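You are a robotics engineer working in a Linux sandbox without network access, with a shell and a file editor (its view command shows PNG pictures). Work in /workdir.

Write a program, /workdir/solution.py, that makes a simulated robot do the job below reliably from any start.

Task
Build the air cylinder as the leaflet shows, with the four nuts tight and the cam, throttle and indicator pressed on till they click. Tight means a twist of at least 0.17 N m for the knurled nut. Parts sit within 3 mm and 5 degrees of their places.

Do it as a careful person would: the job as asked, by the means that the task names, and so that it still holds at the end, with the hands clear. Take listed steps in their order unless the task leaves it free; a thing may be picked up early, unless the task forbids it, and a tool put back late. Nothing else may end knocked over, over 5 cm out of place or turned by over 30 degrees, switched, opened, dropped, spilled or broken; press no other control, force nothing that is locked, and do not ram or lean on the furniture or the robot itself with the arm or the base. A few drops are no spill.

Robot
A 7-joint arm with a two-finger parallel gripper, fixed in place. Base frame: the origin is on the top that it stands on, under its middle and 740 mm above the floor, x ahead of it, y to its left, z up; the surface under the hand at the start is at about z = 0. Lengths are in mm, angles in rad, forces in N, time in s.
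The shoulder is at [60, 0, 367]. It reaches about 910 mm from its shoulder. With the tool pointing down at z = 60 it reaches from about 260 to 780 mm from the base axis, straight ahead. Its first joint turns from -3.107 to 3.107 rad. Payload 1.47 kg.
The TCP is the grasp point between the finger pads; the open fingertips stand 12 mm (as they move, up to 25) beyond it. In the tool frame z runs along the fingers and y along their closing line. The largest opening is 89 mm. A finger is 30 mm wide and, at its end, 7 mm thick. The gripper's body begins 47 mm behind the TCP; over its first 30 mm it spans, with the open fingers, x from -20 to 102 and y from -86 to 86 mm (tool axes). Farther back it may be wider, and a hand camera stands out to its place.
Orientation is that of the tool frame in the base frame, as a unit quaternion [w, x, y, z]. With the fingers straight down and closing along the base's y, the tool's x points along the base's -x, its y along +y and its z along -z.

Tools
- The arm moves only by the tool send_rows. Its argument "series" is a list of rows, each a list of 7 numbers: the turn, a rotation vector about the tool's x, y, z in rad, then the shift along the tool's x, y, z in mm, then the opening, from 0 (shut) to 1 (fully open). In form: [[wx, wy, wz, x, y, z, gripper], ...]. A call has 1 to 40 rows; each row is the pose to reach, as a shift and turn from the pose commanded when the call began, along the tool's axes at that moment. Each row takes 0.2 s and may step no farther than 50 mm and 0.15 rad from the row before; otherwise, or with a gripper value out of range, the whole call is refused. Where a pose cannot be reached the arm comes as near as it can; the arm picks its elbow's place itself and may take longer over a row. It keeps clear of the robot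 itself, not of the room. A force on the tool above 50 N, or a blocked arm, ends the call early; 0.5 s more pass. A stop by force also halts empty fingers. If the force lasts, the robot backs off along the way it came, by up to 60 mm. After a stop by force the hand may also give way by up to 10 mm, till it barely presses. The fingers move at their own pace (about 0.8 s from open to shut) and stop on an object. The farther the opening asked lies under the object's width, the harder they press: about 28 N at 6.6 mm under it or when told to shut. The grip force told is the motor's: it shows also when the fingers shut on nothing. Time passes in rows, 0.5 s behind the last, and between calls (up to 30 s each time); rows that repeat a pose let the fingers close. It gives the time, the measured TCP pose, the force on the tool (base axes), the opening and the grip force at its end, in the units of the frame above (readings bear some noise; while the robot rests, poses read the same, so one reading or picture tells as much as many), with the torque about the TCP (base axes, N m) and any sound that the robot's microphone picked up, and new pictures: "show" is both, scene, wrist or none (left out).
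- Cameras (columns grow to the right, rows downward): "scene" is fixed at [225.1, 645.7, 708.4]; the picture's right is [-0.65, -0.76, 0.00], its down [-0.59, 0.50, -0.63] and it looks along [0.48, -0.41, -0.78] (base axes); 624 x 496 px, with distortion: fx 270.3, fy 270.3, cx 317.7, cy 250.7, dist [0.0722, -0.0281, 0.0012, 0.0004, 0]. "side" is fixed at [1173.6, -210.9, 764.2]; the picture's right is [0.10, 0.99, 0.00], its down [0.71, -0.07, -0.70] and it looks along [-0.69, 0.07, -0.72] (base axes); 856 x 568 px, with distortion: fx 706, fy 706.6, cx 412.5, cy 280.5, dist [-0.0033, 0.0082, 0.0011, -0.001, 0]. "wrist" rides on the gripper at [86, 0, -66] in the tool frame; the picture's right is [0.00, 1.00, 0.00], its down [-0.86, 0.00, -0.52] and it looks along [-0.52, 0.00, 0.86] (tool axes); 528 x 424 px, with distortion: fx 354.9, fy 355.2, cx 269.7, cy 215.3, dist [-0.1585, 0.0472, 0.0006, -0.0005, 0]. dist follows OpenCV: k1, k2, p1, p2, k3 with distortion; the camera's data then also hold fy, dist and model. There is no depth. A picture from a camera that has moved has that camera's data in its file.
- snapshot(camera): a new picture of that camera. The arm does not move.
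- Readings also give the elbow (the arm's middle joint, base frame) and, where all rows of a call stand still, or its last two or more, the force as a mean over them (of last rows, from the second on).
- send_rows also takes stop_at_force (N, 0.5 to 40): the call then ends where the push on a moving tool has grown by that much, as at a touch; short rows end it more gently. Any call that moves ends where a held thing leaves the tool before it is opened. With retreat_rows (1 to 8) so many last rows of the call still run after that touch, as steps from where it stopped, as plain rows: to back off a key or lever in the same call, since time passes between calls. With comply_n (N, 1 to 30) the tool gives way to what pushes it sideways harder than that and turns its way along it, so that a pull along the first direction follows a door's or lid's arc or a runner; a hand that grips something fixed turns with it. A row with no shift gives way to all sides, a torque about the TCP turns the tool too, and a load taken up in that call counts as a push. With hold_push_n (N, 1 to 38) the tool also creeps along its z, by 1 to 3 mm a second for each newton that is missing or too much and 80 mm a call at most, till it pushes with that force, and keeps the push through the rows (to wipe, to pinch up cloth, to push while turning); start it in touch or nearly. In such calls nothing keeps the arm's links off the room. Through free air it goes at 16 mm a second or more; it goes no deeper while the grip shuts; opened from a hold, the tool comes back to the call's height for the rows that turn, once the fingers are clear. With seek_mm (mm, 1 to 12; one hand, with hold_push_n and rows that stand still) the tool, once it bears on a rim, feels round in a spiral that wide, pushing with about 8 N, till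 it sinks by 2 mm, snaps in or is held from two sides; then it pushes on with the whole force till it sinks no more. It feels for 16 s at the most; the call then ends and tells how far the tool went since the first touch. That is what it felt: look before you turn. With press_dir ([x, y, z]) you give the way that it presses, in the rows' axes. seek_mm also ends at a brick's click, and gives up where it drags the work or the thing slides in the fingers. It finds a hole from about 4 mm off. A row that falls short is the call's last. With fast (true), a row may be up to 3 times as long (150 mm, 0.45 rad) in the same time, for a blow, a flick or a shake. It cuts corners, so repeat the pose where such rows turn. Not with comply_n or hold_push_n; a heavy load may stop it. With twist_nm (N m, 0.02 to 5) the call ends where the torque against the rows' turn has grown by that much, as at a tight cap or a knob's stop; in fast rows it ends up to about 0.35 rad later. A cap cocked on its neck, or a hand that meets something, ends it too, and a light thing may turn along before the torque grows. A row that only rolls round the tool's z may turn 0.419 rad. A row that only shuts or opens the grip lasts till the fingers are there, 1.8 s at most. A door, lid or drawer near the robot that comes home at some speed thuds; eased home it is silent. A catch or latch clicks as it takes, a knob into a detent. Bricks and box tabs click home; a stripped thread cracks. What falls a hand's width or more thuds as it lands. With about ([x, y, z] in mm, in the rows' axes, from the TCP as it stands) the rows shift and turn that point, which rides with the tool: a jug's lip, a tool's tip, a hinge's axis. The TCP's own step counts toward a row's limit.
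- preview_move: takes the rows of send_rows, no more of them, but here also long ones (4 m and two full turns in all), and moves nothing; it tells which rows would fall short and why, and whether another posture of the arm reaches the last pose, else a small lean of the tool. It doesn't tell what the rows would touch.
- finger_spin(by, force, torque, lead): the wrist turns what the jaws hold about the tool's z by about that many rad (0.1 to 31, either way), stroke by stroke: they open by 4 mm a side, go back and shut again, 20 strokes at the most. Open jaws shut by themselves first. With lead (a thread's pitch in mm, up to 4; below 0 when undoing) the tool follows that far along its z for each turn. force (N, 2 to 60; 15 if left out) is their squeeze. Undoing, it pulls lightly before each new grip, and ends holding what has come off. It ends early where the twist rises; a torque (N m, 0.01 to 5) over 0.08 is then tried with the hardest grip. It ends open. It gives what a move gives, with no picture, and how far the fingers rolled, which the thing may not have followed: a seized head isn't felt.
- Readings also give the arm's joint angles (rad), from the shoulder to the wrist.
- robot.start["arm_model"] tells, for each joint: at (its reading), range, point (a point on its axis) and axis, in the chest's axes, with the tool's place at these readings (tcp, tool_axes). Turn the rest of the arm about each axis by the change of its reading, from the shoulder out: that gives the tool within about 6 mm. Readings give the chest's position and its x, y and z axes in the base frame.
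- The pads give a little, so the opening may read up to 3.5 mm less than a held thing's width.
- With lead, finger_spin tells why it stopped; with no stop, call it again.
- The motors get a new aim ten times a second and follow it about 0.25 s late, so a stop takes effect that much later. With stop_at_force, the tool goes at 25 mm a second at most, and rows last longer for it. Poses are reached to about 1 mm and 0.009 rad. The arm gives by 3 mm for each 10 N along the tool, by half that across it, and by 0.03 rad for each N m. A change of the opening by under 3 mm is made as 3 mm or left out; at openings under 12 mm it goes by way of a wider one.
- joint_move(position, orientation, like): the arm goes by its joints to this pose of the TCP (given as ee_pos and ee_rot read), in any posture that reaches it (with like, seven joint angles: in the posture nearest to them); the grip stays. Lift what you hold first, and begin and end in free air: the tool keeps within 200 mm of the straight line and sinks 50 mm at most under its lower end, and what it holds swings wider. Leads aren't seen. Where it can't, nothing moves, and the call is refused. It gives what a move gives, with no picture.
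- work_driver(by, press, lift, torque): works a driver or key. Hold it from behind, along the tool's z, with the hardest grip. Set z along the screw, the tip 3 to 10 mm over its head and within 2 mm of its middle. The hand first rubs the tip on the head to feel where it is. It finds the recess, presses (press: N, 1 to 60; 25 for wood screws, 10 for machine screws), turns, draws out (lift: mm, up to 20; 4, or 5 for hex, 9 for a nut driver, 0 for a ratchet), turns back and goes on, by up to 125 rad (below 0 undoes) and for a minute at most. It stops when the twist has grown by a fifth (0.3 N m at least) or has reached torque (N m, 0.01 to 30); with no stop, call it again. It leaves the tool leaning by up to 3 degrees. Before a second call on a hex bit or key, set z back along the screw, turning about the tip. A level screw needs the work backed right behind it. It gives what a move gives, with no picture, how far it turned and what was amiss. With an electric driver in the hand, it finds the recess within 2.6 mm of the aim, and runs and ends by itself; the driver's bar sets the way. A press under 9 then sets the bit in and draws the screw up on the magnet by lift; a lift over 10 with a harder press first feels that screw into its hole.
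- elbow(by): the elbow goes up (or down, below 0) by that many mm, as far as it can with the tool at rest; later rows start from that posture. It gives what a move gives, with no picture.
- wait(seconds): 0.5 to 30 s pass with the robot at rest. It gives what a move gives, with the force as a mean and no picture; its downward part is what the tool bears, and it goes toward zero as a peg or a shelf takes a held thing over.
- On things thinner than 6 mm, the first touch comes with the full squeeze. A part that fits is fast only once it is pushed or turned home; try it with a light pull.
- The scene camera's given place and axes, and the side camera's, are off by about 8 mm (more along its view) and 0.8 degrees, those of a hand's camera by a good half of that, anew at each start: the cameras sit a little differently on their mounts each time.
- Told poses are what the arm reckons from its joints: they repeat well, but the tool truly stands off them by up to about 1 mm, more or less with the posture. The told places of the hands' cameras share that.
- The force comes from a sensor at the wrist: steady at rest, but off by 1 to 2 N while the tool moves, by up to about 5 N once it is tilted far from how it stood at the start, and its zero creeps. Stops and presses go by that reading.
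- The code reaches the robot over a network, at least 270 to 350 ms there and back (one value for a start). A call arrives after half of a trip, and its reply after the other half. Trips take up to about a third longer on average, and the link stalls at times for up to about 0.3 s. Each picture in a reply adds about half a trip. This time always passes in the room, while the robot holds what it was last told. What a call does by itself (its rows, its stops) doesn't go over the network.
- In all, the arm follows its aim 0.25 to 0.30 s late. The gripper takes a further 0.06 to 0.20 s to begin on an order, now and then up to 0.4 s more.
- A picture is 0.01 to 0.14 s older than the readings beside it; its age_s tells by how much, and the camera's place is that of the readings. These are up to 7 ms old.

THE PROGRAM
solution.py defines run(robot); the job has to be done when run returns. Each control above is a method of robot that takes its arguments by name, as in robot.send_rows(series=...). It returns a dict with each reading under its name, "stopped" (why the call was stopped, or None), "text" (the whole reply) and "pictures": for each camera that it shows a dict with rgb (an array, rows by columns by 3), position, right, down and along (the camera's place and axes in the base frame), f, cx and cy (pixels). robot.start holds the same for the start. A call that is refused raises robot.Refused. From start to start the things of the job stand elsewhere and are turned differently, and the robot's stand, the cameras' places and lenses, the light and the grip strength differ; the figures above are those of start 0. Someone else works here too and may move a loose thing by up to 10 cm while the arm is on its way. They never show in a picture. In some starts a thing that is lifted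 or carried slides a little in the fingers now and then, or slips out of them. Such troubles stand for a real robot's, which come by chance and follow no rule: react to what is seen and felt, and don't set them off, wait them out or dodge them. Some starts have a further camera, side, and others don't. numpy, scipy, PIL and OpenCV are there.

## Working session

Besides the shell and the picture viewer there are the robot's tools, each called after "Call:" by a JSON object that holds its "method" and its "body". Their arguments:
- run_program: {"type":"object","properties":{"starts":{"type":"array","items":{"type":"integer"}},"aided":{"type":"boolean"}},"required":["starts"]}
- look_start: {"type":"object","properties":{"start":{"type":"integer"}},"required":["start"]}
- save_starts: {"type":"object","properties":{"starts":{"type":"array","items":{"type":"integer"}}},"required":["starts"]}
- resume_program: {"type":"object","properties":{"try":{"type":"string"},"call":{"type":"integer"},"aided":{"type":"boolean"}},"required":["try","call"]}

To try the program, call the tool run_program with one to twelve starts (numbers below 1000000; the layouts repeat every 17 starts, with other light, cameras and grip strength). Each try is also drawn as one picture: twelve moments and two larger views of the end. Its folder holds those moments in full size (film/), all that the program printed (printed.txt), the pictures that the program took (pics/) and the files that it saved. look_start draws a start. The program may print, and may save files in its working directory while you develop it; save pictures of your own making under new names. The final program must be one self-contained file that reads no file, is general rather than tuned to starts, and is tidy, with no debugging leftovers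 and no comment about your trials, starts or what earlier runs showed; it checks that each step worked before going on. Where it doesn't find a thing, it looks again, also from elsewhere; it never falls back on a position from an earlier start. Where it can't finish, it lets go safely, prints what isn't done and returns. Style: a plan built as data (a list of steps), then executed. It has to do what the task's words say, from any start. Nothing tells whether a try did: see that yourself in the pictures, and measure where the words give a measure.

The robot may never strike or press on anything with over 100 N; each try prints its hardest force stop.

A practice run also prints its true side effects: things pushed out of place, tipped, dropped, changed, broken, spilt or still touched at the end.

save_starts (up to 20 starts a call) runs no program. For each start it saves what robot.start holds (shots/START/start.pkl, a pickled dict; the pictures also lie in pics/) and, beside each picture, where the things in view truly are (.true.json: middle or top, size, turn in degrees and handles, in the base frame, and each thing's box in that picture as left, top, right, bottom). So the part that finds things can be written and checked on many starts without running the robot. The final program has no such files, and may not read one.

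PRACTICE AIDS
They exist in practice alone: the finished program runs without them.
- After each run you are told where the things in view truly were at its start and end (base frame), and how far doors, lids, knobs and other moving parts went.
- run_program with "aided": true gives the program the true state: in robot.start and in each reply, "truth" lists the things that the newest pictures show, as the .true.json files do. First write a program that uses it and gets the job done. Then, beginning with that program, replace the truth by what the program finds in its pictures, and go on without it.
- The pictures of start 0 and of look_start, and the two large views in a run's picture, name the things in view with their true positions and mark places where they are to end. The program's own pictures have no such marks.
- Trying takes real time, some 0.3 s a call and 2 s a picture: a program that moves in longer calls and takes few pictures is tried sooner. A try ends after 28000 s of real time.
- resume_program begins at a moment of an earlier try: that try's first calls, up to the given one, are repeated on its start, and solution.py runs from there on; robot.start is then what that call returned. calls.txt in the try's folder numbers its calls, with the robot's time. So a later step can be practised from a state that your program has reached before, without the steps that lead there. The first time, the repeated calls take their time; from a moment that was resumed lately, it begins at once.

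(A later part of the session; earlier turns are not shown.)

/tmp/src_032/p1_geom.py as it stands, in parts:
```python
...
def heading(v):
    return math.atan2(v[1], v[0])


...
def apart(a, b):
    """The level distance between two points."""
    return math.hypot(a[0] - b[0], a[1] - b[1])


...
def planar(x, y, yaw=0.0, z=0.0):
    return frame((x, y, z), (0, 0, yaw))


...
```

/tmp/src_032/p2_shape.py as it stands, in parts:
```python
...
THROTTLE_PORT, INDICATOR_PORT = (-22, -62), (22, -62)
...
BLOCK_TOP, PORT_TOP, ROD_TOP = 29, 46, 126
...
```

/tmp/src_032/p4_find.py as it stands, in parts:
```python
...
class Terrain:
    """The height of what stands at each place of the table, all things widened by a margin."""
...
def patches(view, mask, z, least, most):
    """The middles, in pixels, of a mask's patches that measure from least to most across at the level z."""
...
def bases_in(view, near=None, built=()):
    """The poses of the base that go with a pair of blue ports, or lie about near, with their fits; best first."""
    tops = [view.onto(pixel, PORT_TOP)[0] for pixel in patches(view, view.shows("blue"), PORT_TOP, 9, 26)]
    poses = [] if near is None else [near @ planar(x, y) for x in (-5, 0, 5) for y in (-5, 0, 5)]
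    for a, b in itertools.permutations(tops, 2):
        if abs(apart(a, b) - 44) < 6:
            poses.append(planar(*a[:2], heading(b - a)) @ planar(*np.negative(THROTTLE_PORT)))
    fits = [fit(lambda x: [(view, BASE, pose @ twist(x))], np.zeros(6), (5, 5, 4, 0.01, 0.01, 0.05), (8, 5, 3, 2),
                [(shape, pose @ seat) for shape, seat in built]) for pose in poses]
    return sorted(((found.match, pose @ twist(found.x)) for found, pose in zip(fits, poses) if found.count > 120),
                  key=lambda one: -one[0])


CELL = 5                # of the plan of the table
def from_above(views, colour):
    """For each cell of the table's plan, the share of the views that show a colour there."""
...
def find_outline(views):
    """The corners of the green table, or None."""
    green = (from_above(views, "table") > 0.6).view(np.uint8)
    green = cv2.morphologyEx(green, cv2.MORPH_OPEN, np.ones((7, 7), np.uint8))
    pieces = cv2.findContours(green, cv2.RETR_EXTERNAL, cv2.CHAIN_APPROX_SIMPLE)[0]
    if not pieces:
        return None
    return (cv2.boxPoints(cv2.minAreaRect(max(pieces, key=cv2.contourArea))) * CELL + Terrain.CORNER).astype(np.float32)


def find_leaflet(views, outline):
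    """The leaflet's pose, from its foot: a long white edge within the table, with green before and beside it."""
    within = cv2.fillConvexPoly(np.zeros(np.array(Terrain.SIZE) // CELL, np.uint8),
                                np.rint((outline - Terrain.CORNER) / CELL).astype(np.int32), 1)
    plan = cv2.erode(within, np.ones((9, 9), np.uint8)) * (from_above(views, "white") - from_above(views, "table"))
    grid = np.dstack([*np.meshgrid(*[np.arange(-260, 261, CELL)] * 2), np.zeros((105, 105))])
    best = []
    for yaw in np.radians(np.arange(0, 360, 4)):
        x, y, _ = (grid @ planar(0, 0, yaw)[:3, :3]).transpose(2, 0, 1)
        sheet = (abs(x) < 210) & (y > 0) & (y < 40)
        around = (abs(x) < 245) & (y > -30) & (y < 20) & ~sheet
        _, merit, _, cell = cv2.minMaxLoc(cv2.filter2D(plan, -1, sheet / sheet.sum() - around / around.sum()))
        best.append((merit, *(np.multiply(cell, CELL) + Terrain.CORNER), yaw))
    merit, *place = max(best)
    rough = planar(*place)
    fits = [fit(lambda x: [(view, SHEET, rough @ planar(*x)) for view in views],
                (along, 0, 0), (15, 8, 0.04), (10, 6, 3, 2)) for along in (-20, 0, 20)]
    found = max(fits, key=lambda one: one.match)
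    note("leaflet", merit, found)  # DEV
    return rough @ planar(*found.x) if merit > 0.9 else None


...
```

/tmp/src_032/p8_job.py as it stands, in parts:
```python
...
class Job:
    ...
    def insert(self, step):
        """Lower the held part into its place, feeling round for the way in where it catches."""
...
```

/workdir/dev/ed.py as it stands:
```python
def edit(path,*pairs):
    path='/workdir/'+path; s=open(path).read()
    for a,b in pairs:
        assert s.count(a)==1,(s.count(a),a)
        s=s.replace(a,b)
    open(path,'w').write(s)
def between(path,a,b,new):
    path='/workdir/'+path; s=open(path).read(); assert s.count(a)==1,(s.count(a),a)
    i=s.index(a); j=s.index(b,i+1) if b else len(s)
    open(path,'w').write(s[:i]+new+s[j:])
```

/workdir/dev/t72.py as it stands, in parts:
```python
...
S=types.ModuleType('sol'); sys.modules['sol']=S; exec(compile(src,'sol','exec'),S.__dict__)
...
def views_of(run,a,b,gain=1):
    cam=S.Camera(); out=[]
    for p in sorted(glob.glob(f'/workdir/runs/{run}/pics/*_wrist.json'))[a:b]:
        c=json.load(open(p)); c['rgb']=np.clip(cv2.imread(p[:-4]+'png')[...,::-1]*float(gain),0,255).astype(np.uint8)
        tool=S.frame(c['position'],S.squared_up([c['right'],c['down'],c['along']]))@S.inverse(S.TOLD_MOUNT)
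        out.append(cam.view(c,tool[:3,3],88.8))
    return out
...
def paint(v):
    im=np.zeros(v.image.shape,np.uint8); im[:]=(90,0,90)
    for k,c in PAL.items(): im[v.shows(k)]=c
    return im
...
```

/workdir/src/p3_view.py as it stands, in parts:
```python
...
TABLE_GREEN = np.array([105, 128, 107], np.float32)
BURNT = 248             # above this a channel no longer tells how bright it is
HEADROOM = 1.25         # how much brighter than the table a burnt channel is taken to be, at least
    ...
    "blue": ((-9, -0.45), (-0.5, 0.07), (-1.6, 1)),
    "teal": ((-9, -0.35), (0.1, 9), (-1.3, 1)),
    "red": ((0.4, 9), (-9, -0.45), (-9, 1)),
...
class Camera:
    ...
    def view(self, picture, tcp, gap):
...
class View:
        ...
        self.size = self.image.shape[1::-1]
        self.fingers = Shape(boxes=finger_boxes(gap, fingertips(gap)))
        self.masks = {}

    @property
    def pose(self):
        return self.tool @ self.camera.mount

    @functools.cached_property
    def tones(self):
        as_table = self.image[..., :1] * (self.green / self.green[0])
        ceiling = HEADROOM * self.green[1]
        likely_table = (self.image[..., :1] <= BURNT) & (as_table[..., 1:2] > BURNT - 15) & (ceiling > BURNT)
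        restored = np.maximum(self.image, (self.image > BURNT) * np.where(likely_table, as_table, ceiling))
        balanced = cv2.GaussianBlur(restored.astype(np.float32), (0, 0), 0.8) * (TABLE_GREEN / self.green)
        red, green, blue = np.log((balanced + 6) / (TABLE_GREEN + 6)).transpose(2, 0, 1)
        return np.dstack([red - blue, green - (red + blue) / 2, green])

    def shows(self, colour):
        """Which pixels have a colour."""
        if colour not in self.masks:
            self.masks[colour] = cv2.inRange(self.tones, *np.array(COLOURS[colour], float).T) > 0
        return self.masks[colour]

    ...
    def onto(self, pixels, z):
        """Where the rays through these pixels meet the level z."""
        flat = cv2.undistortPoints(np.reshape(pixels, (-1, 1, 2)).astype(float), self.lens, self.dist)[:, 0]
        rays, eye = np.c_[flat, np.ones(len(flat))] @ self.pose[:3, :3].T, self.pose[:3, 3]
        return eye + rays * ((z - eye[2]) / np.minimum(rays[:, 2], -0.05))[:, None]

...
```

View /workdir/v/m.png

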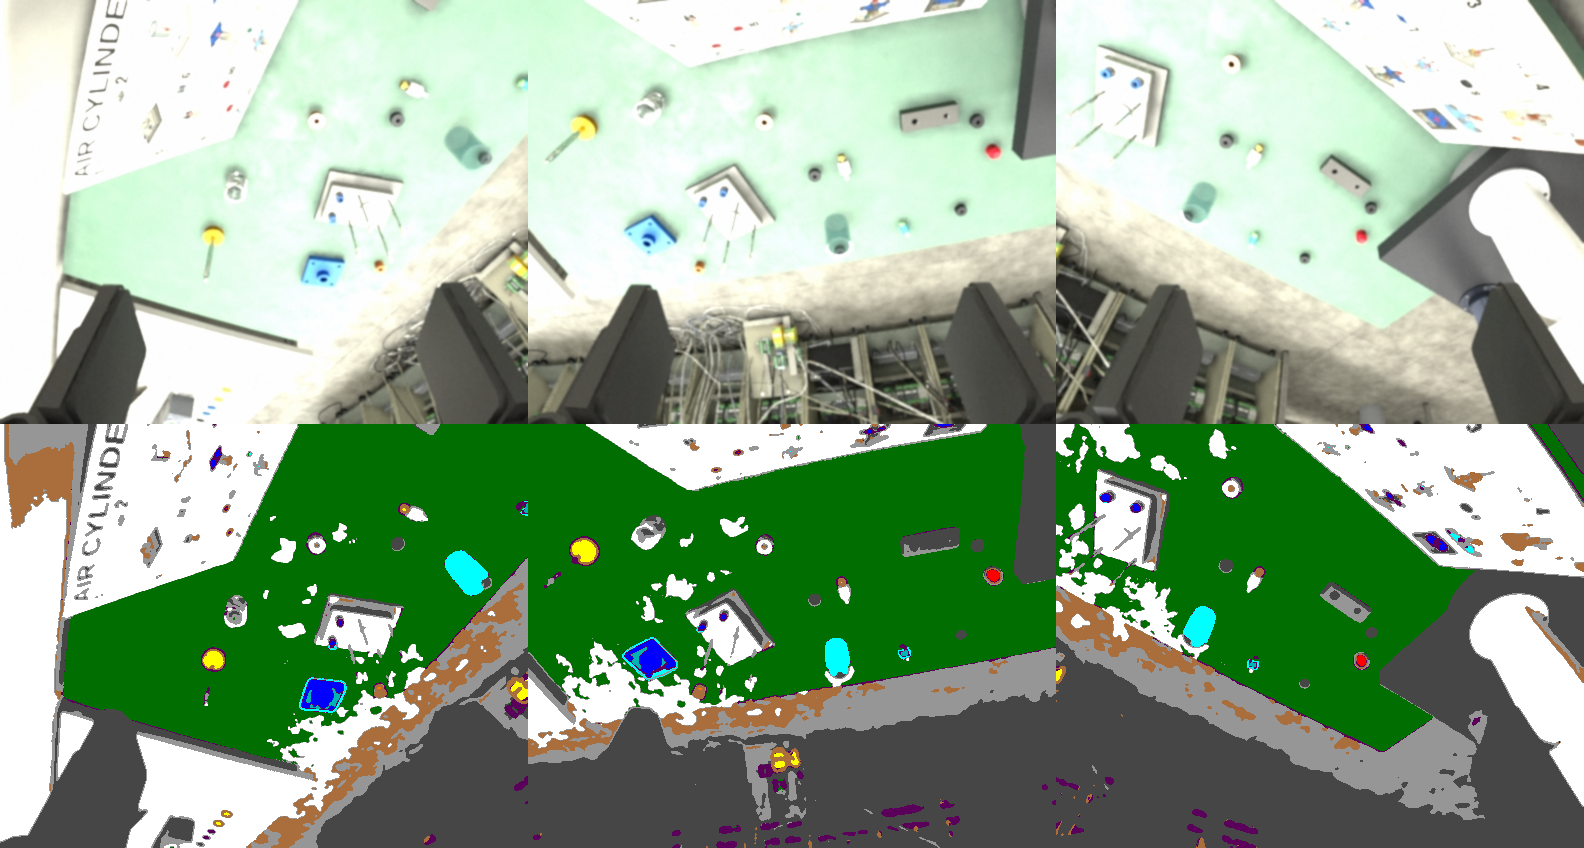

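```bash
cd /workdir; PYTHONPATH=dev python - <<'E'
from ed import *
between('src/p3_view.py','''        as_table = self.image[..., :1]''','''        red, green, blue = np.log((balanced''','''        balanced = cv2.GaussianBlur(self.restored(), (0, 0), 0.8) * (TABLE_GREEN / self.green)
''')
edit('src/p3_view.py',
('''    @functools.cached_property
    def tones(self):
''','''    def restored(self):
        """The picture with the likely true values of its burnt channels."""
        image, ceiling = self.image, HEADROOM * self.green[1]
        if ceiling < BURNT:
            return image
        lowest = image.min(2, keepdims=True)
        as_table = image[..., :1] * (self.green / self.green[0])
        as_other = np.where(lowest > BURNT, ceiling, np.minimum(image + 0.6 * (image - lowest), ceiling))
        likely = np.where((image[..., :1] == lowest) & (as_table[..., 1:2] > BURNT - 15) & (lowest < BURNT + 4),
                          as_table, as_other)
        return np.maximum(image, (image > BURNT) * likely).astype(np.float32)

    @functools.cached_property
    def tones(self):
'''))
E
cat > dev/t73.py <<'E'
import sys; sys.path.insert(0,'/workdir/dev')
from t72 import *
V=views_of('032_start300',1,8)
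im=V[0].image; print(np.bincount(im[:150,100:200,0].astype(int).ravel())[240:])
rows=[]
for VV in (V,views_of('032_start300',1,15),views_of('028_start283',1,8)):
    g=S.from_above(VV,'table'); o=S.find_outline(VV); print(o.round().tolist(),S.find_leaflet(VV,o)[:2].round(2).tolist())
    p=cv2.cvtColor((g*255).astype(np.uint8),cv2.COLOR_GRAY2BGR); cv2.polylines(p,[((o-S.Terrain.CORNER)/5).astype(np.int32)],True,(255,0,0),1)
    rows.append(cv2.resize(p,(528,774))[250:674])
    print([[round(m,2) for m,_ in S.bases_in(v)] for v in VV])
cv2.imwrite('/workdir/v/m.png',np.vstack([np.hstack(rows),np.hstack([paint(v) for v in V[:3]])])[...,::-1])
E
python dev/t73.py
```

```text
[   33    31    47    42    44    49    54    63    67    74    89    98   190  1739 11077    12]
leaflet 1.5894149541854858 Fit(x=array([ 8.67,  2.94, -0.01]), match=0.22058076358182632, count=629)
[[-233.0, 103.0], [1040.0, -311.0], [1228.0, 267.0], [-45.0, 681.0]] [[-1.0, -0.01, 0.0, 381.33], [0.01, -1.0, 0.0, 12.06]]
[[], [], [0.49, 0.18], [], [], [], []]
leaflet 1.576714038848877 Fit(x=array([ 5.87,  4.49, -0.01]), match=0.2541402518947259, count=1204)
[[-120.0, -230.0], [1070.0, -230.0], [1070.0, 455.0], [-120.0, 455.0]] [[-1.0, -0.01, 0.0, 379.13], [0.01, -1.0, 0.0, 10.51]]
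[[], [], [0.49, 0.18], [], [], [], [], [0.55, 0.19], [], [0.5, 0.19], [], [], [], []]
leaflet 1.5647631883621216 Fit(x=array([15.03,  3.48, -0.01]), match=0.2832962916447566, count=624)
[[-120.0, -230.0], [1065.0, -230.0], [1065.0, 460.0], [-120.0, 460.0]] [[-1.0, -0.01, 0.0, 359.97], [0.01, -1.0, 0.0, 11.52]]
[[0.86, 0.24], [0.75, 0.23], [0.72, 0.27], [], [], [], [0.75, 0.25]]
```

View /workdir/v/m.png

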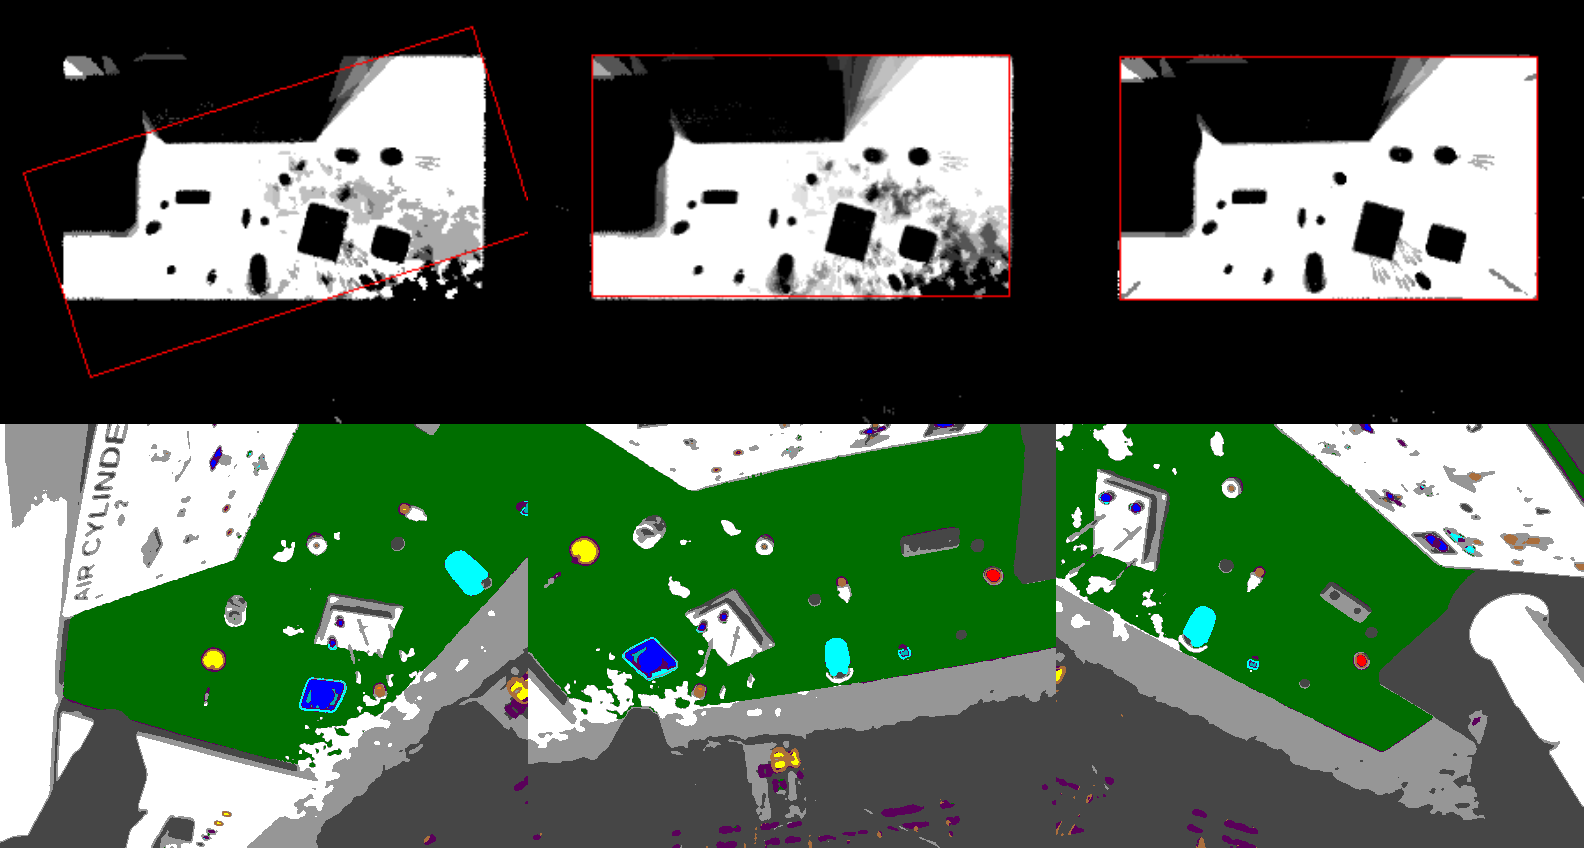

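```bash
cd /workdir; PYTHONPATH=dev python - <<'E'
from ed import *
between('src/p4_find.py','''    pieces = cv2.findContours(green''','''def find_leaflet''','''    pieces = cv2.findContours(green, cv2.RETR_EXTERNAL, cv2.CHAIN_APPROX_NONE)[0]
    if not pieces:
        return None
    border, boxes = max(pieces, key=cv2.contourArea)[:, 0] * CELL + Terrain.CORNER, []
    for yaw in np.radians(np.arange(0, 90, 0.25)):
        axes = planar(0, 0, yaw)[:2, :2]
        local = border @ axes
        (x0, y0), (x1, y1) = low, high = local.min(0), local.max(0)
        on_edge = np.exp(-np.minimum(local - low, high - local).min(1) / (3 * CELL)).sum()
        boxes.append((on_edge, np.array([(x0, y0), (x1, y0), (x1, y1), (x0, y1)]) @ axes.T))
    return max(boxes, key=lambda one: one[0])[1].astype(np.float32)


''')
edit('src/p4_find.py',('"""The corners of the green table, or None."""','"""The corners of the rectangle that most of the green table\'s border lies on, or None."""'))
E
cat > dev/t74.py <<'E'
import sys; sys.path.insert(0,'/workdir/dev')
from t72 import *
from multiprocessing import Pool
S.note=lambda *a:None
def old(views):
    green = (S.from_above(views, "table") > 0.6).view(np.uint8)
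    green = cv2.morphologyEx(green, cv2.MORPH_OPEN, np.ones((7, 7), np.uint8))
    pieces = cv2.findContours(green, cv2.RETR_EXTERNAL, cv2.CHAIN_APPROX_SIMPLE)[0]
    return (cv2.boxPoints(cv2.minAreaRect(max(pieces, key=cv2.contourArea))) * 5 + S.Terrain.CORNER).astype(np.float32)
def one(run):
    cv2.setNumThreads(1)
    V=views_of(run,1,8); o0=old(V); o=S.find_outline(V); g=np.median([v.green[1] for v in V]); l=S.find_leaflet(V,o)
    d=lambda a,b: round(float(np.linalg.norm(a[:,None]-b[None],axis=2).min(1).max()))
    out=f'{run} g={g:.0f} d={d(o,o0)} base={max([m for v in V for m,_ in S.bases_in(v)],default=0):.2f} |'
    for t in (235,270):
        W=views_of(run,1,8,t/g); o2=S.find_outline(W); l2=S.find_leaflet(W,o2)
        out+=f' {t}: d={d(o,o2)} leaf={None if l2 is None else np.linalg.norm((l-l2)[:2,3]).round()} base={max([m for v in W for m,_ in S.bases_in(v)],default=0):.2f}'
    return out
runs=[p.split('/')[-1] for p in sorted(glob.glob('/workdir/runs/032*')+glob.glob('/workdir/runs/028*'))]
with Pool(4) as p:
    for r in p.imap(one,runs): print(r,flush=True)
E
nproc; time python dev/t74.py; ./mk.sh
```

```text
2
028_start272 g=130 d=0 base=0.76 | 235: d=0 leaf=1.0 base=0.73 270: d=0 leaf=1.0 base=0.56
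028_start273 g=116 d=0 base=0.31 | 235: d=0 leaf=17.0 base=0.28 270: d=4 leaf=17.0 base=0.27
028_start274 g=163 d=0 base=0.74 | 235: d=0 leaf=26.0 base=0.75 270: d=4 leaf=34.0 base=0.69
028_start275 g=138 d=2 base=0.74 | 235: d=0 leaf=1.0 base=0.73 270: d=0 leaf=3.0 base=0.68
028_start276 g=200 d=0 base=0.83 | 235: d=9 leaf=1.0 base=0.76 270: d=886 leaf=None base=0.68
028_start277 g=161 d=3 base=0.80 | 235: d=0 leaf=2.0 base=0.76 270: d=5 leaf=2.0 base=0.63
028_start278 g=143 d=2 base=0.77 | 235: d=0 leaf=1.0 base=0.69 270: d=7 leaf=1.0 base=0.60
028_start279 g=129 d=0 base=0.81 | 235: d=0 leaf=5.0 base=0.79 270: d=523 leaf=None base=0.65
028_start280 g=144 d=0 base=0.70 | 235: d=510 leaf=None base=0.00 270: d=691 leaf=None base=0.00
028_start281 g=113 d=3 base=0.75 | 235: d=660 leaf=635.0 base=0.00 270: d=901 leaf=None base=0.00
028_start282 g=140 d=2 base=0.76 | 235: d=7 leaf=10.0 base=0.76 270: d=860 leaf=None base=0.70
028_start283 g=120 d=6 base=0.86 | 235: d=746 leaf=None base=0.79 270: d=846 leaf=None base=0.68
032_start292 g=128 d=0 base=0.75 | 235: d=0 leaf=30.0 base=0.76 270: d=10 leaf=9.0 base=0.73
032_start293 g=184 d=3 base=0.83 | 235: d=5 leaf=1.0 base=0.78 270: d=962 leaf=None base=0.69
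032_start294 g=141 d=1 base=0.79 | 235: d=0 leaf=2.0 base=0.71 270: d=7 leaf=2.0 base=0.62
032_start295 g=104 d=0 base=0.82 | 235: d=758 leaf=None base=0.73 270: d=811 leaf=None base=0.67
032_start296 g=160 d=0 base=0.76 | 235: d=4 leaf=2.0 base=0.76 270: d=0 leaf=3.0 base=0.65
032_start297 g=128 d=9 base=0.70 | 235: d=1 leaf=16.0 base=0.61 270: d=482 leaf=None base=0.00
032_start298 g=121 d=0 base=0.66 | 235: d=20 leaf=8.0 base=0.00 270: d=840 leaf=None base=0.00
032_start299 g=122 d=0 base=0.82 | 235: d=0 leaf=5.0 base=0.80 270: d=4 leaf=6.0 base=0.78
032_start300 g=263 d=352 base=0.49 | 235: d=854 leaf=None base=0.51 270: d=0 leaf=1.0 base=0.47
032_start301 g=137 d=2 base=0.79 | 235: d=0 leaf=1.0 base=0.80 270: d=3 leaf=2.0 base=0.72
032_start302 g=141 d=5 base=0.79 | 235: d=435 leaf=2.0 base=0.71 270: d=923 leaf=None base=0.61
032_start303 g=127 d=10 base=0.81 | 235: d=5 leaf=3.0 base=0.69 270: d=120 leaf=4.0 base=0.62
real	1m51.492s
user	3m37.570s
sys	0m1.409s
```

```bash
cd /workdir; cat > dev/t75.py <<'E'
import sys; sys.path.insert(0,'/workdir/dev')
from t72 import *
S.note=lambda *a:None
cols=[]
for a in sys.argv[1:]:
    run,gain=a.split(':'); VV=views_of(run,1,8,float(gain)); print(run,[v.green.round().tolist() for v in VV])
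    g=S.from_above(VV,'table'); o=S.find_outline(VV); print(o.round().tolist())
    p=cv2.cvtColor((g*255).astype(np.uint8),cv2.COLOR_GRAY2BGR); cv2.polylines(p,[((o-S.Terrain.CORNER)/5).astype(np.int32)],True,(255,0,0),1)
    cols.append(cv2.resize(np.vstack([cv2.resize(p,(528,774))[100:674],np.clip(VV[1].image,0,255).astype(np.uint8),paint(VV[1])]),None,fx=.7,fy=.7,interpolation=cv2.INTER_AREA))
cv2.imwrite('/workdir/v/m.png',np.hstack(cols)[...,::-1])
E
python dev/t75.py 028_start280:1.63 028_start283:1.96 032_start295:2.26 032_start303:1
```

```text
028_start280 [[207.0, 241.0, 195.0], [211.0, 247.0, 199.0], [197.0, 231.0, 186.0], [187.0, 221.0, 176.0], [195.0, 231.0, 184.0], [187.0, 222.0, 176.0], [200.0, 237.0, 189.0]]
[[545.0, -425.0], [1060.0, -425.0], [1060.0, -10.0], [545.0, -10.0]]
028_start283 [[207.0, 248.0, 192.0], [194.0, 233.0, 180.0], [207.0, 249.0, 192.0], [182.0, 219.0, 169.0], [168.0, 203.0, 156.0], [215.0, 259.0, 200.0], [196.0, 235.0, 182.0]]
[[-120.0, 5.0], [360.0, 5.0], [360.0, 455.0], [-120.0, 455.0]]
032_start295 [[196.0, 235.0, 191.0], [207.0, 248.0, 202.0], [203.0, 244.0, 198.0], [194.0, 234.0, 189.0], [169.0, 204.0, 165.0], [194.0, 235.0, 189.0], [194.0, 235.0, 189.0]]
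[[645.0, -330.0], [1060.0, -330.0], [1060.0, 255.0], [645.0, 255.0]]
032_start303 [[102.0, 126.0, 107.0], [111.0, 137.0, 116.0], [103.0, 127.0, 108.0], [114.0, 141.0, 119.0], [98.0, 121.0, 103.0], [102.0, 126.0, 107.0], [117.0, 145.0, 122.0]]
[[-119.0, -343.0], [1084.0, -332.0], [1078.0, 370.0], [-125.0, 359.0]]
```

View /workdir/v/m.png

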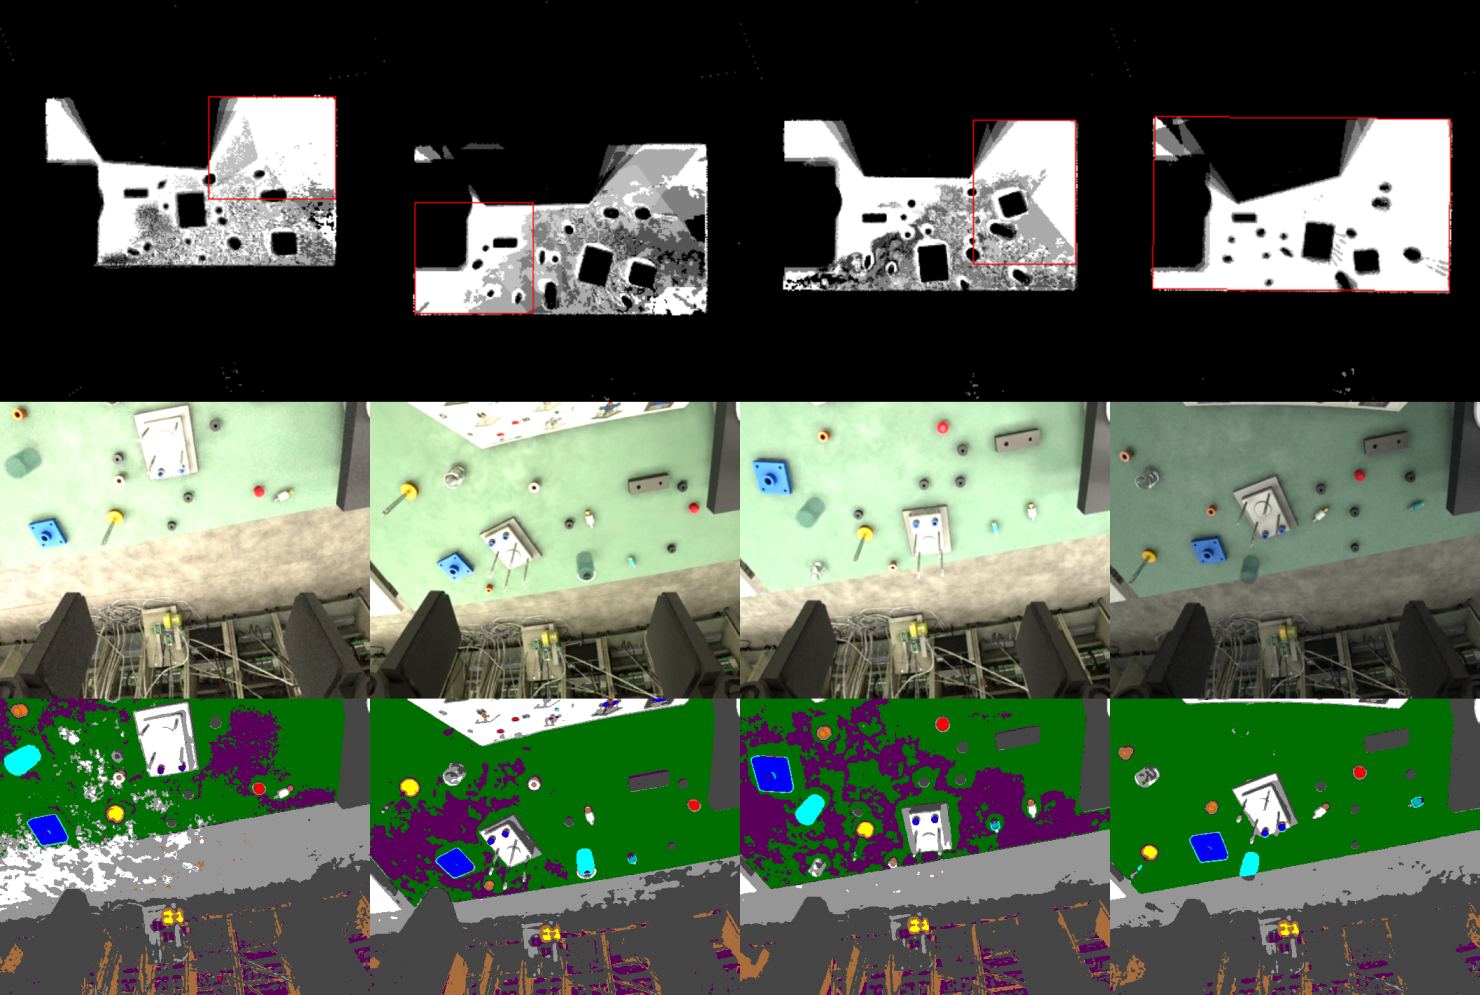

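```bash
cd /workdir; PYTHONPATH=dev python - <<'E'
from ed import *
between('src/p3_view.py','''        as_table = image[..., :1]''','''    @functools.cached_property
    def tones''','''        as_table = (image / self.green)[..., ::2].mean(2, keepdims=True) * self.green
        as_other = np.where(lowest > BURNT, ceiling, np.minimum(image + 0.6 * (image - lowest), ceiling))
        pale_green = (image[..., 1:2] > BURNT) & (lowest > 180) & (lowest < BURNT + 4)
        return np.maximum(image, (image > BURNT) * np.where(pale_green, as_table, as_other)).astype(np.float32)

''')
edit('src/p4_find.py',('(3 * CELL)','(1.5 * CELL)'),('"table") > 0.6','"table") > 0.45'))
E
time python dev/t74.py; ./mk.sh
```

```text
028_start272 g=130 d=4 base=0.76 | 235: d=0 leaf=1.0 base=0.73 270: d=4 leaf=1.0 base=0.56
028_start273 g=116 d=20 base=0.31 | 235: d=0 leaf=17.0 base=0.28 270: d=10 leaf=17.0 base=0.27
028_start274 g=163 d=4 base=0.74 | 235: d=0 leaf=26.0 base=0.75 270: d=0 leaf=34.0 base=0.69
028_start275 g=138 d=6 base=0.74 | 235: d=0 leaf=1.0 base=0.75 270: d=0 leaf=3.0 base=0.68
028_start276 g=200 d=7 base=0.83 | 235: d=0 leaf=1.0 base=0.76 270: d=4 leaf=2.0 base=0.68
028_start277 g=161 d=18 base=0.80 | 235: d=0 leaf=2.0 base=0.76 270: d=15 leaf=2.0 base=0.64
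028_start278 g=143 d=6 base=0.77 | 235: d=0 leaf=1.0 base=0.69 270: d=5 leaf=1.0 base=0.60
028_start279 g=129 d=16 base=0.81 | 235: d=5 leaf=5.0 base=0.79 270: d=17 leaf=4.0 base=0.64
028_start280 g=144 d=217 base=0.70 | 235: d=9 leaf=18.0 base=0.00 270: d=140 leaf=17.0 base=0.00
028_start281 g=113 d=12 base=0.75 | 235: d=0 leaf=10.0 base=0.00 270: d=25 leaf=7.0 base=0.00
028_start282 g=140 d=9 base=0.76 | 235: d=0 leaf=10.0 base=0.76 270: d=4 leaf=10.0 base=0.70
028_start283 g=120 d=0 base=0.86 | 235: d=0 leaf=17.0 base=0.80 270: d=5 leaf=17.0 base=0.68
032_start292 g=128 d=15 base=0.75 | 235: d=0 leaf=8.0 base=0.76 270: d=22 leaf=9.0 base=0.73
032_start293 g=184 d=5 base=0.83 | 235: d=1 leaf=1.0 base=0.79 270: d=5 leaf=2.0 base=0.70
032_start294 g=141 d=2 base=0.79 | 235: d=0 leaf=2.0 base=0.71 270: d=9 leaf=2.0 base=0.62
032_start295 g=104 d=7 base=0.82 | 235: d=8 leaf=1.0 base=0.73 270: d=7 leaf=1.0 base=0.66
032_start296 g=160 d=17 base=0.76 | 235: d=7 leaf=2.0 base=0.76 270: d=10 leaf=3.0 base=0.65
032_start297 g=128 d=205 base=0.70 | 235: d=5 leaf=1.0 base=0.62 270: d=5 leaf=1.0 base=0.00
032_start298 g=121 d=12 base=0.66 | 235: d=0 leaf=5.0 base=0.00 270: d=37 leaf=9.0 base=0.00
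032_start299 g=122 d=5 base=0.82 | 235: d=0 leaf=5.0 base=0.80 270: d=4 leaf=6.0 base=0.77
032_start300 g=263 d=363 base=0.52 | 235: d=607 leaf=None base=0.51 270: d=1 leaf=0.0 base=0.48
032_start301 g=137 d=7 base=0.79 | 235: d=1 leaf=1.0 base=0.80 270: d=1 leaf=2.0 base=0.72
032_start302 g=141 d=16 base=0.79 | 235: d=4 leaf=2.0 base=0.72 270: d=8 leaf=11.0 base=0.61
032_start303 g=127 d=12 base=0.81 | 235: d=0 leaf=3.0 base=0.69 270: d=16 leaf=4.0 base=0.62
real	1m45.106s
user	3m24.925s
sys	0m1.343s
```

```bash
cd /workdir; PYTHONPATH=dev python - <<'E'
from ed import *
edit('src/p4_find.py',('"table") > 0.45','"table") > 0.6'),
('''    tops = [view.onto(pixel, PORT_TOP)[0] for pixel in patches(view, view.shows("blue"), PORT_TOP, 9, 26)]
    poses = [] if near is None else [near @ planar(x, y) for x in (-5, 0, 5) for y in (-5, 0, 5)]
    for a, b in itertools.permutations(tops, 2):
        if abs(apart(a, b) - 44) < 6:
            poses.append(planar(*a[:2], heading(b - a)) @ planar(*np.negative(THROTTLE_PORT)))
''','''    poses = [] if near is None else [near @ planar(x, y) for x in (-5, 0, 5) for y in (-5, 0, 5)]
    for colour in ("blue", "pale blue"):
        tops = [view.onto(pixel, PORT_TOP)[0] for pixel in patches(view, view.shows(colour), PORT_TOP, 9, 26)]
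        poses += [planar(*a[:2], heading(b - a)) @ planar(*np.negative(THROTTLE_PORT))
                  for a, b in itertools.permutations(tops, 2) if abs(apart(a, b) - 44) < 6]
'''))
edit('src/p3_view.py',('''    "teal": (''','''    "pale blue": ((-9, -0.15), (-0.5, -0.04), (-1.6, 1)),
    "teal": ('''))
E
time python dev/t74.py; ./mk.sh
```

```text
028_start272 g=130 d=0 base=0.76 | 235: d=6 leaf=1.0 base=0.74 270: d=5 leaf=1.0 base=0.57
028_start273 g=116 d=0 base=0.80 | 235: d=0 leaf=17.0 base=0.75 270: d=4 leaf=17.0 base=0.56
028_start274 g=163 d=0 base=0.74 | 235: d=0 leaf=26.0 base=0.75 270: d=4 leaf=34.0 base=0.69
028_start275 g=138 d=2 base=0.74 | 235: d=0 leaf=1.0 base=0.75 270: d=0 leaf=3.0 base=0.68
028_start276 g=200 d=0 base=0.83 | 235: d=0 leaf=1.0 base=0.76 270: d=10 leaf=2.0 base=0.69
028_start277 g=161 d=3 base=0.80 | 235: d=0 leaf=2.0 base=0.82 270: d=5 leaf=2.0 base=0.72
028_start278 g=143 d=2 base=0.77 | 235: d=5 leaf=1.0 base=0.69 270: d=7 leaf=1.0 base=0.60
028_start279 g=129 d=0 base=0.81 | 235: d=5 leaf=5.0 base=0.79 270: d=520 leaf=None base=0.64
028_start280 g=144 d=0 base=0.74 | 235: d=6 leaf=1.0 base=0.65 270: d=436 leaf=None base=0.57
028_start281 g=113 d=3 base=0.81 | 235: d=5 leaf=10.0 base=0.70 270: d=13 leaf=7.0 base=0.64
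028_start282 g=140 d=2 base=0.76 | 235: d=9 leaf=10.0 base=0.76 270: d=2 leaf=10.0 base=0.70
028_start283 g=120 d=6 base=0.86 | 235: d=0 leaf=17.0 base=0.80 270: d=6 leaf=17.0 base=0.68
032_start292 g=128 d=0 base=0.75 | 235: d=0 leaf=8.0 base=0.77 270: d=14 leaf=9.0 base=0.73
032_start293 g=184 d=3 base=0.83 | 235: d=0 leaf=1.0 base=0.79 270: d=3 leaf=2.0 base=0.70
032_start294 g=141 d=1 base=0.80 | 235: d=0 leaf=2.0 base=0.71 270: d=7 leaf=2.0 base=0.62
032_start295 g=104 d=0 base=0.82 | 235: d=0 leaf=1.0 base=0.73 270: d=5 leaf=1.0 base=0.66
032_start296 g=160 d=0 base=0.76 | 235: d=4 leaf=2.0 base=0.76 270: d=0 leaf=3.0 base=0.65
032_start297 g=128 d=9 base=0.70 | 235: d=1 leaf=16.0 base=0.62 270: d=482 leaf=None base=0.57
032_start298 g=121 d=0 base=0.74 | 235: d=0 leaf=5.0 base=0.54 270: d=20 leaf=9.0 base=0.43
032_start299 g=122 d=0 base=0.82 | 235: d=0 leaf=5.0 base=0.81 270: d=4 leaf=6.0 base=0.77
032_start300 g=263 d=363 base=0.52 | 235: d=855 leaf=None base=0.51 270: d=0 leaf=0.0 base=0.48
032_start301 g=137 d=2 base=0.79 | 235: d=0 leaf=1.0 base=0.81 270: d=3 leaf=2.0 base=0.72
032_start302 g=141 d=5 base=0.79 | 235: d=5 leaf=2.0 base=0.72 270: d=541 leaf=None base=0.61
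032_start303 g=127 d=0 base=0.81 | 235: d=5 leaf=3.0 base=0.69 270: d=120 leaf=4.0 base=0.62
real	2m28.895s
user	4m40.327s
sys	0m1.572s
```

```bash
cd /workdir; PYTHONPATH=dev python - <<'E'
from ed import *
edit('src/p4_find.py',('''    border, boxes = max(pieces, key=cv2.contourArea)[:, 0] * CELL + Terrain.CORNER, []
''','''    pieces = [piece for piece in pieces if 4 * cv2.contourArea(piece) >= max(map(cv2.contourArea, pieces))]
    border, boxes = np.vstack(pieces)[:, 0] * CELL + Terrain.CORNER, []
'''))
E
./mk.sh
```

```text
(no output)
```

Call:
{"method": "run_program", "body": {"starts": [300,285], "aided": true}}

```text
start 300: the program ran to its end; ended at 1406 s after 557 calls; force stops 0; side effects: none; picture: runs/035_start300/film.png
truly, at the start (base frame, mm): cylinder base middle [612.0, 263.0, 63.0], turned 15.0 degrees; cylinder barrel middle [430.0, 352.0, 35.0], turned -56.0 degrees; piston middle [799.0, 51.0, 64.0], turned 176.0 degrees; stop sleeve middle [734.0, 400.0, 10.0], turned -141.0 degrees; return spring middle [667.0, 47.0, 22.0], turned 100.0 degrees; front cap middle [797.0, 294.0, 18.0], turned 15.0 degrees; guide bush middle [503.0, 114.0, 12.0], turned -27.0 degrees; knurled nut middle [434.0, 418.0, 9.0], turned -166.0 degrees; knurled nut middle [448.0, 231.0, 9.0], turned 38.0 degrees; knurled nut middle [191.0, 367.0, 9.0], turned 89.0 degrees; knurled nut middle [171.0, 187.0, 9.0], turned 134.0 degrees; trip cam middle [137.0, 251.0, 12.0], turned -47.0 degrees; air throttle middle [396.0, 228.0, 9.0], turned -85.0 degrees; pressure indicator middle [300.0, 392.0, 8.0], turned -73.0 degrees; fitting holder middle [250.0, 165.0, 9.0], turned 180.0 degrees; leaflet middle [377.0, -84.0, 133.0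], turned 179.0 degrees
truly, at the end (base frame, mm): cylinder base middle [612.0, 263.0, 63.0], turned 15.0 degrees; cylinder barrel middle [607.0, 277.0, 65.0], turned -86.0 degrees; piston middle [608.0, 277.0, 99.0], turned -172.0 degrees; stop sleeve middle [608.0, 277.0, 61.0], turned -170.0 degrees; return spring middle [608.0, 277.0, 73.0], turned 114.0 degrees; front cap middle [607.0, 277.0, 112.0], turned 15.0 degrees; guide bush middle [608.0, 277.0, 128.0], turned -24.0 degrees; knurled nut middle [642.0, 257.0, 122.0], turned 106.0 degrees; knurled nut middle [573.0, 297.0, 122.0], turned -1.0 degrees; knurled nut middle [628.0, 311.0, 122.0], turned 0.0 degrees; knurled nut middle [588.0, 243.0, 122.0], turned -19.0 degrees; trip cam middle [608.0, 277.0, 165.0], turned -106.0 degrees; air throttle middle [602.0, 212.0, 56.0], turned -79.0 degrees; pressure indicator middle [645.0, 223.0, 53.0], turned -77.0 degrees; leaflet middle [377.0, -84.0, 133.0], turned 179.0 degrees
The air cylinder is built.
calls 557 t 1406 rt 1589

start 285: the program ran to its end; ended at 1311 s after 516 calls; force stops 0; side effects: none; picture: runs/035_start285/film.png
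truly, at the start (base frame, mm): cylinder base middle [420.0, -308.0, 63.0], turned -64.0 degrees; cylinder barrel middle [562.0, -266.0, 35.0], turned -62.0 degrees; piston middle [488.0, -481.0, 64.0], turned 76.0 degrees; stop sleeve middle [258.0, -210.0, 10.0], turned -120.0 degrees; return spring middle [247.0, -321.0, 22.0], turned -148.0 degrees; front cap middle [642.0, -328.0, 18.0], turned -3.0 degrees; guide bush middle [333.0, -411.0, 12.0], turned -12.0 degrees; knurled nut middle [459.0, -158.0, 9.0], turned -33.0 degrees; knurled nut middle [522.0, -139.0, 9.0], turned 157.0 degrees; knurled nut middle [335.0, -182.0, 9.0], turned 23.0 degrees; knurled nut middle [343.0, -10.0, 9.0], turned -52.0 degrees; trip cam middle [334.0, -82.0, 12.0], turned 26.0 degrees; air throttle middle [377.0, -140.0, 9.0], turned -105.0 degrees; pressure indicator middle [412.0, -49.0, 8.0], turned -178.0 degrees; fitting holder middle [187.0, -166.0, 9.0], turned 135.0 degrees
truly, at the end (base frame, mm): cylinder base middle [420.0, -307.0, 63.0], turned -64.0 degrees; cylinder barrel middle [433.0, -300.0, 65.0], turned -95.0 degrees; piston middle [434.0, -300.0, 99.0], turned 62.0 degrees; stop sleeve middle [433.0, -301.0, 61.0], turned -139.0 degrees; return spring middle [433.0, -302.0, 73.0], turned -151.0 degrees; front cap middle [433.0, -300.0, 112.0], turned -64.0 degrees; guide bush middle [433.0, -300.0, 128.0], turned -21.0 degrees; knurled nut middle [446.0, -263.0, 122.0], turned -98.0 degrees; knurled nut middle [470.0, -313.0, 122.0], turned 76.0 degrees; knurled nut middle [420.0, -338.0, 122.0], turned -73.0 degrees; knurled nut middle [396.0, -288.0, 122.0], turned -139.0 degrees; trip cam middle [434.0, -300.0, 165.0], turned -22.0 degrees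; air throttle middle [368.0, -308.0, 56.0], turned 180.0 degrees; pressure indicator middle [387.0, -347.0, 53.0], turned -172.0 degrees; leaflet middle [207.0, -513.0, 133.0], turned 138.0 degrees; fitting holder middle [187.0, -166.0, 9.0], turned 135.0 degrees
The air cylinder is built.
calls 516 t 1311 rt 1432
```

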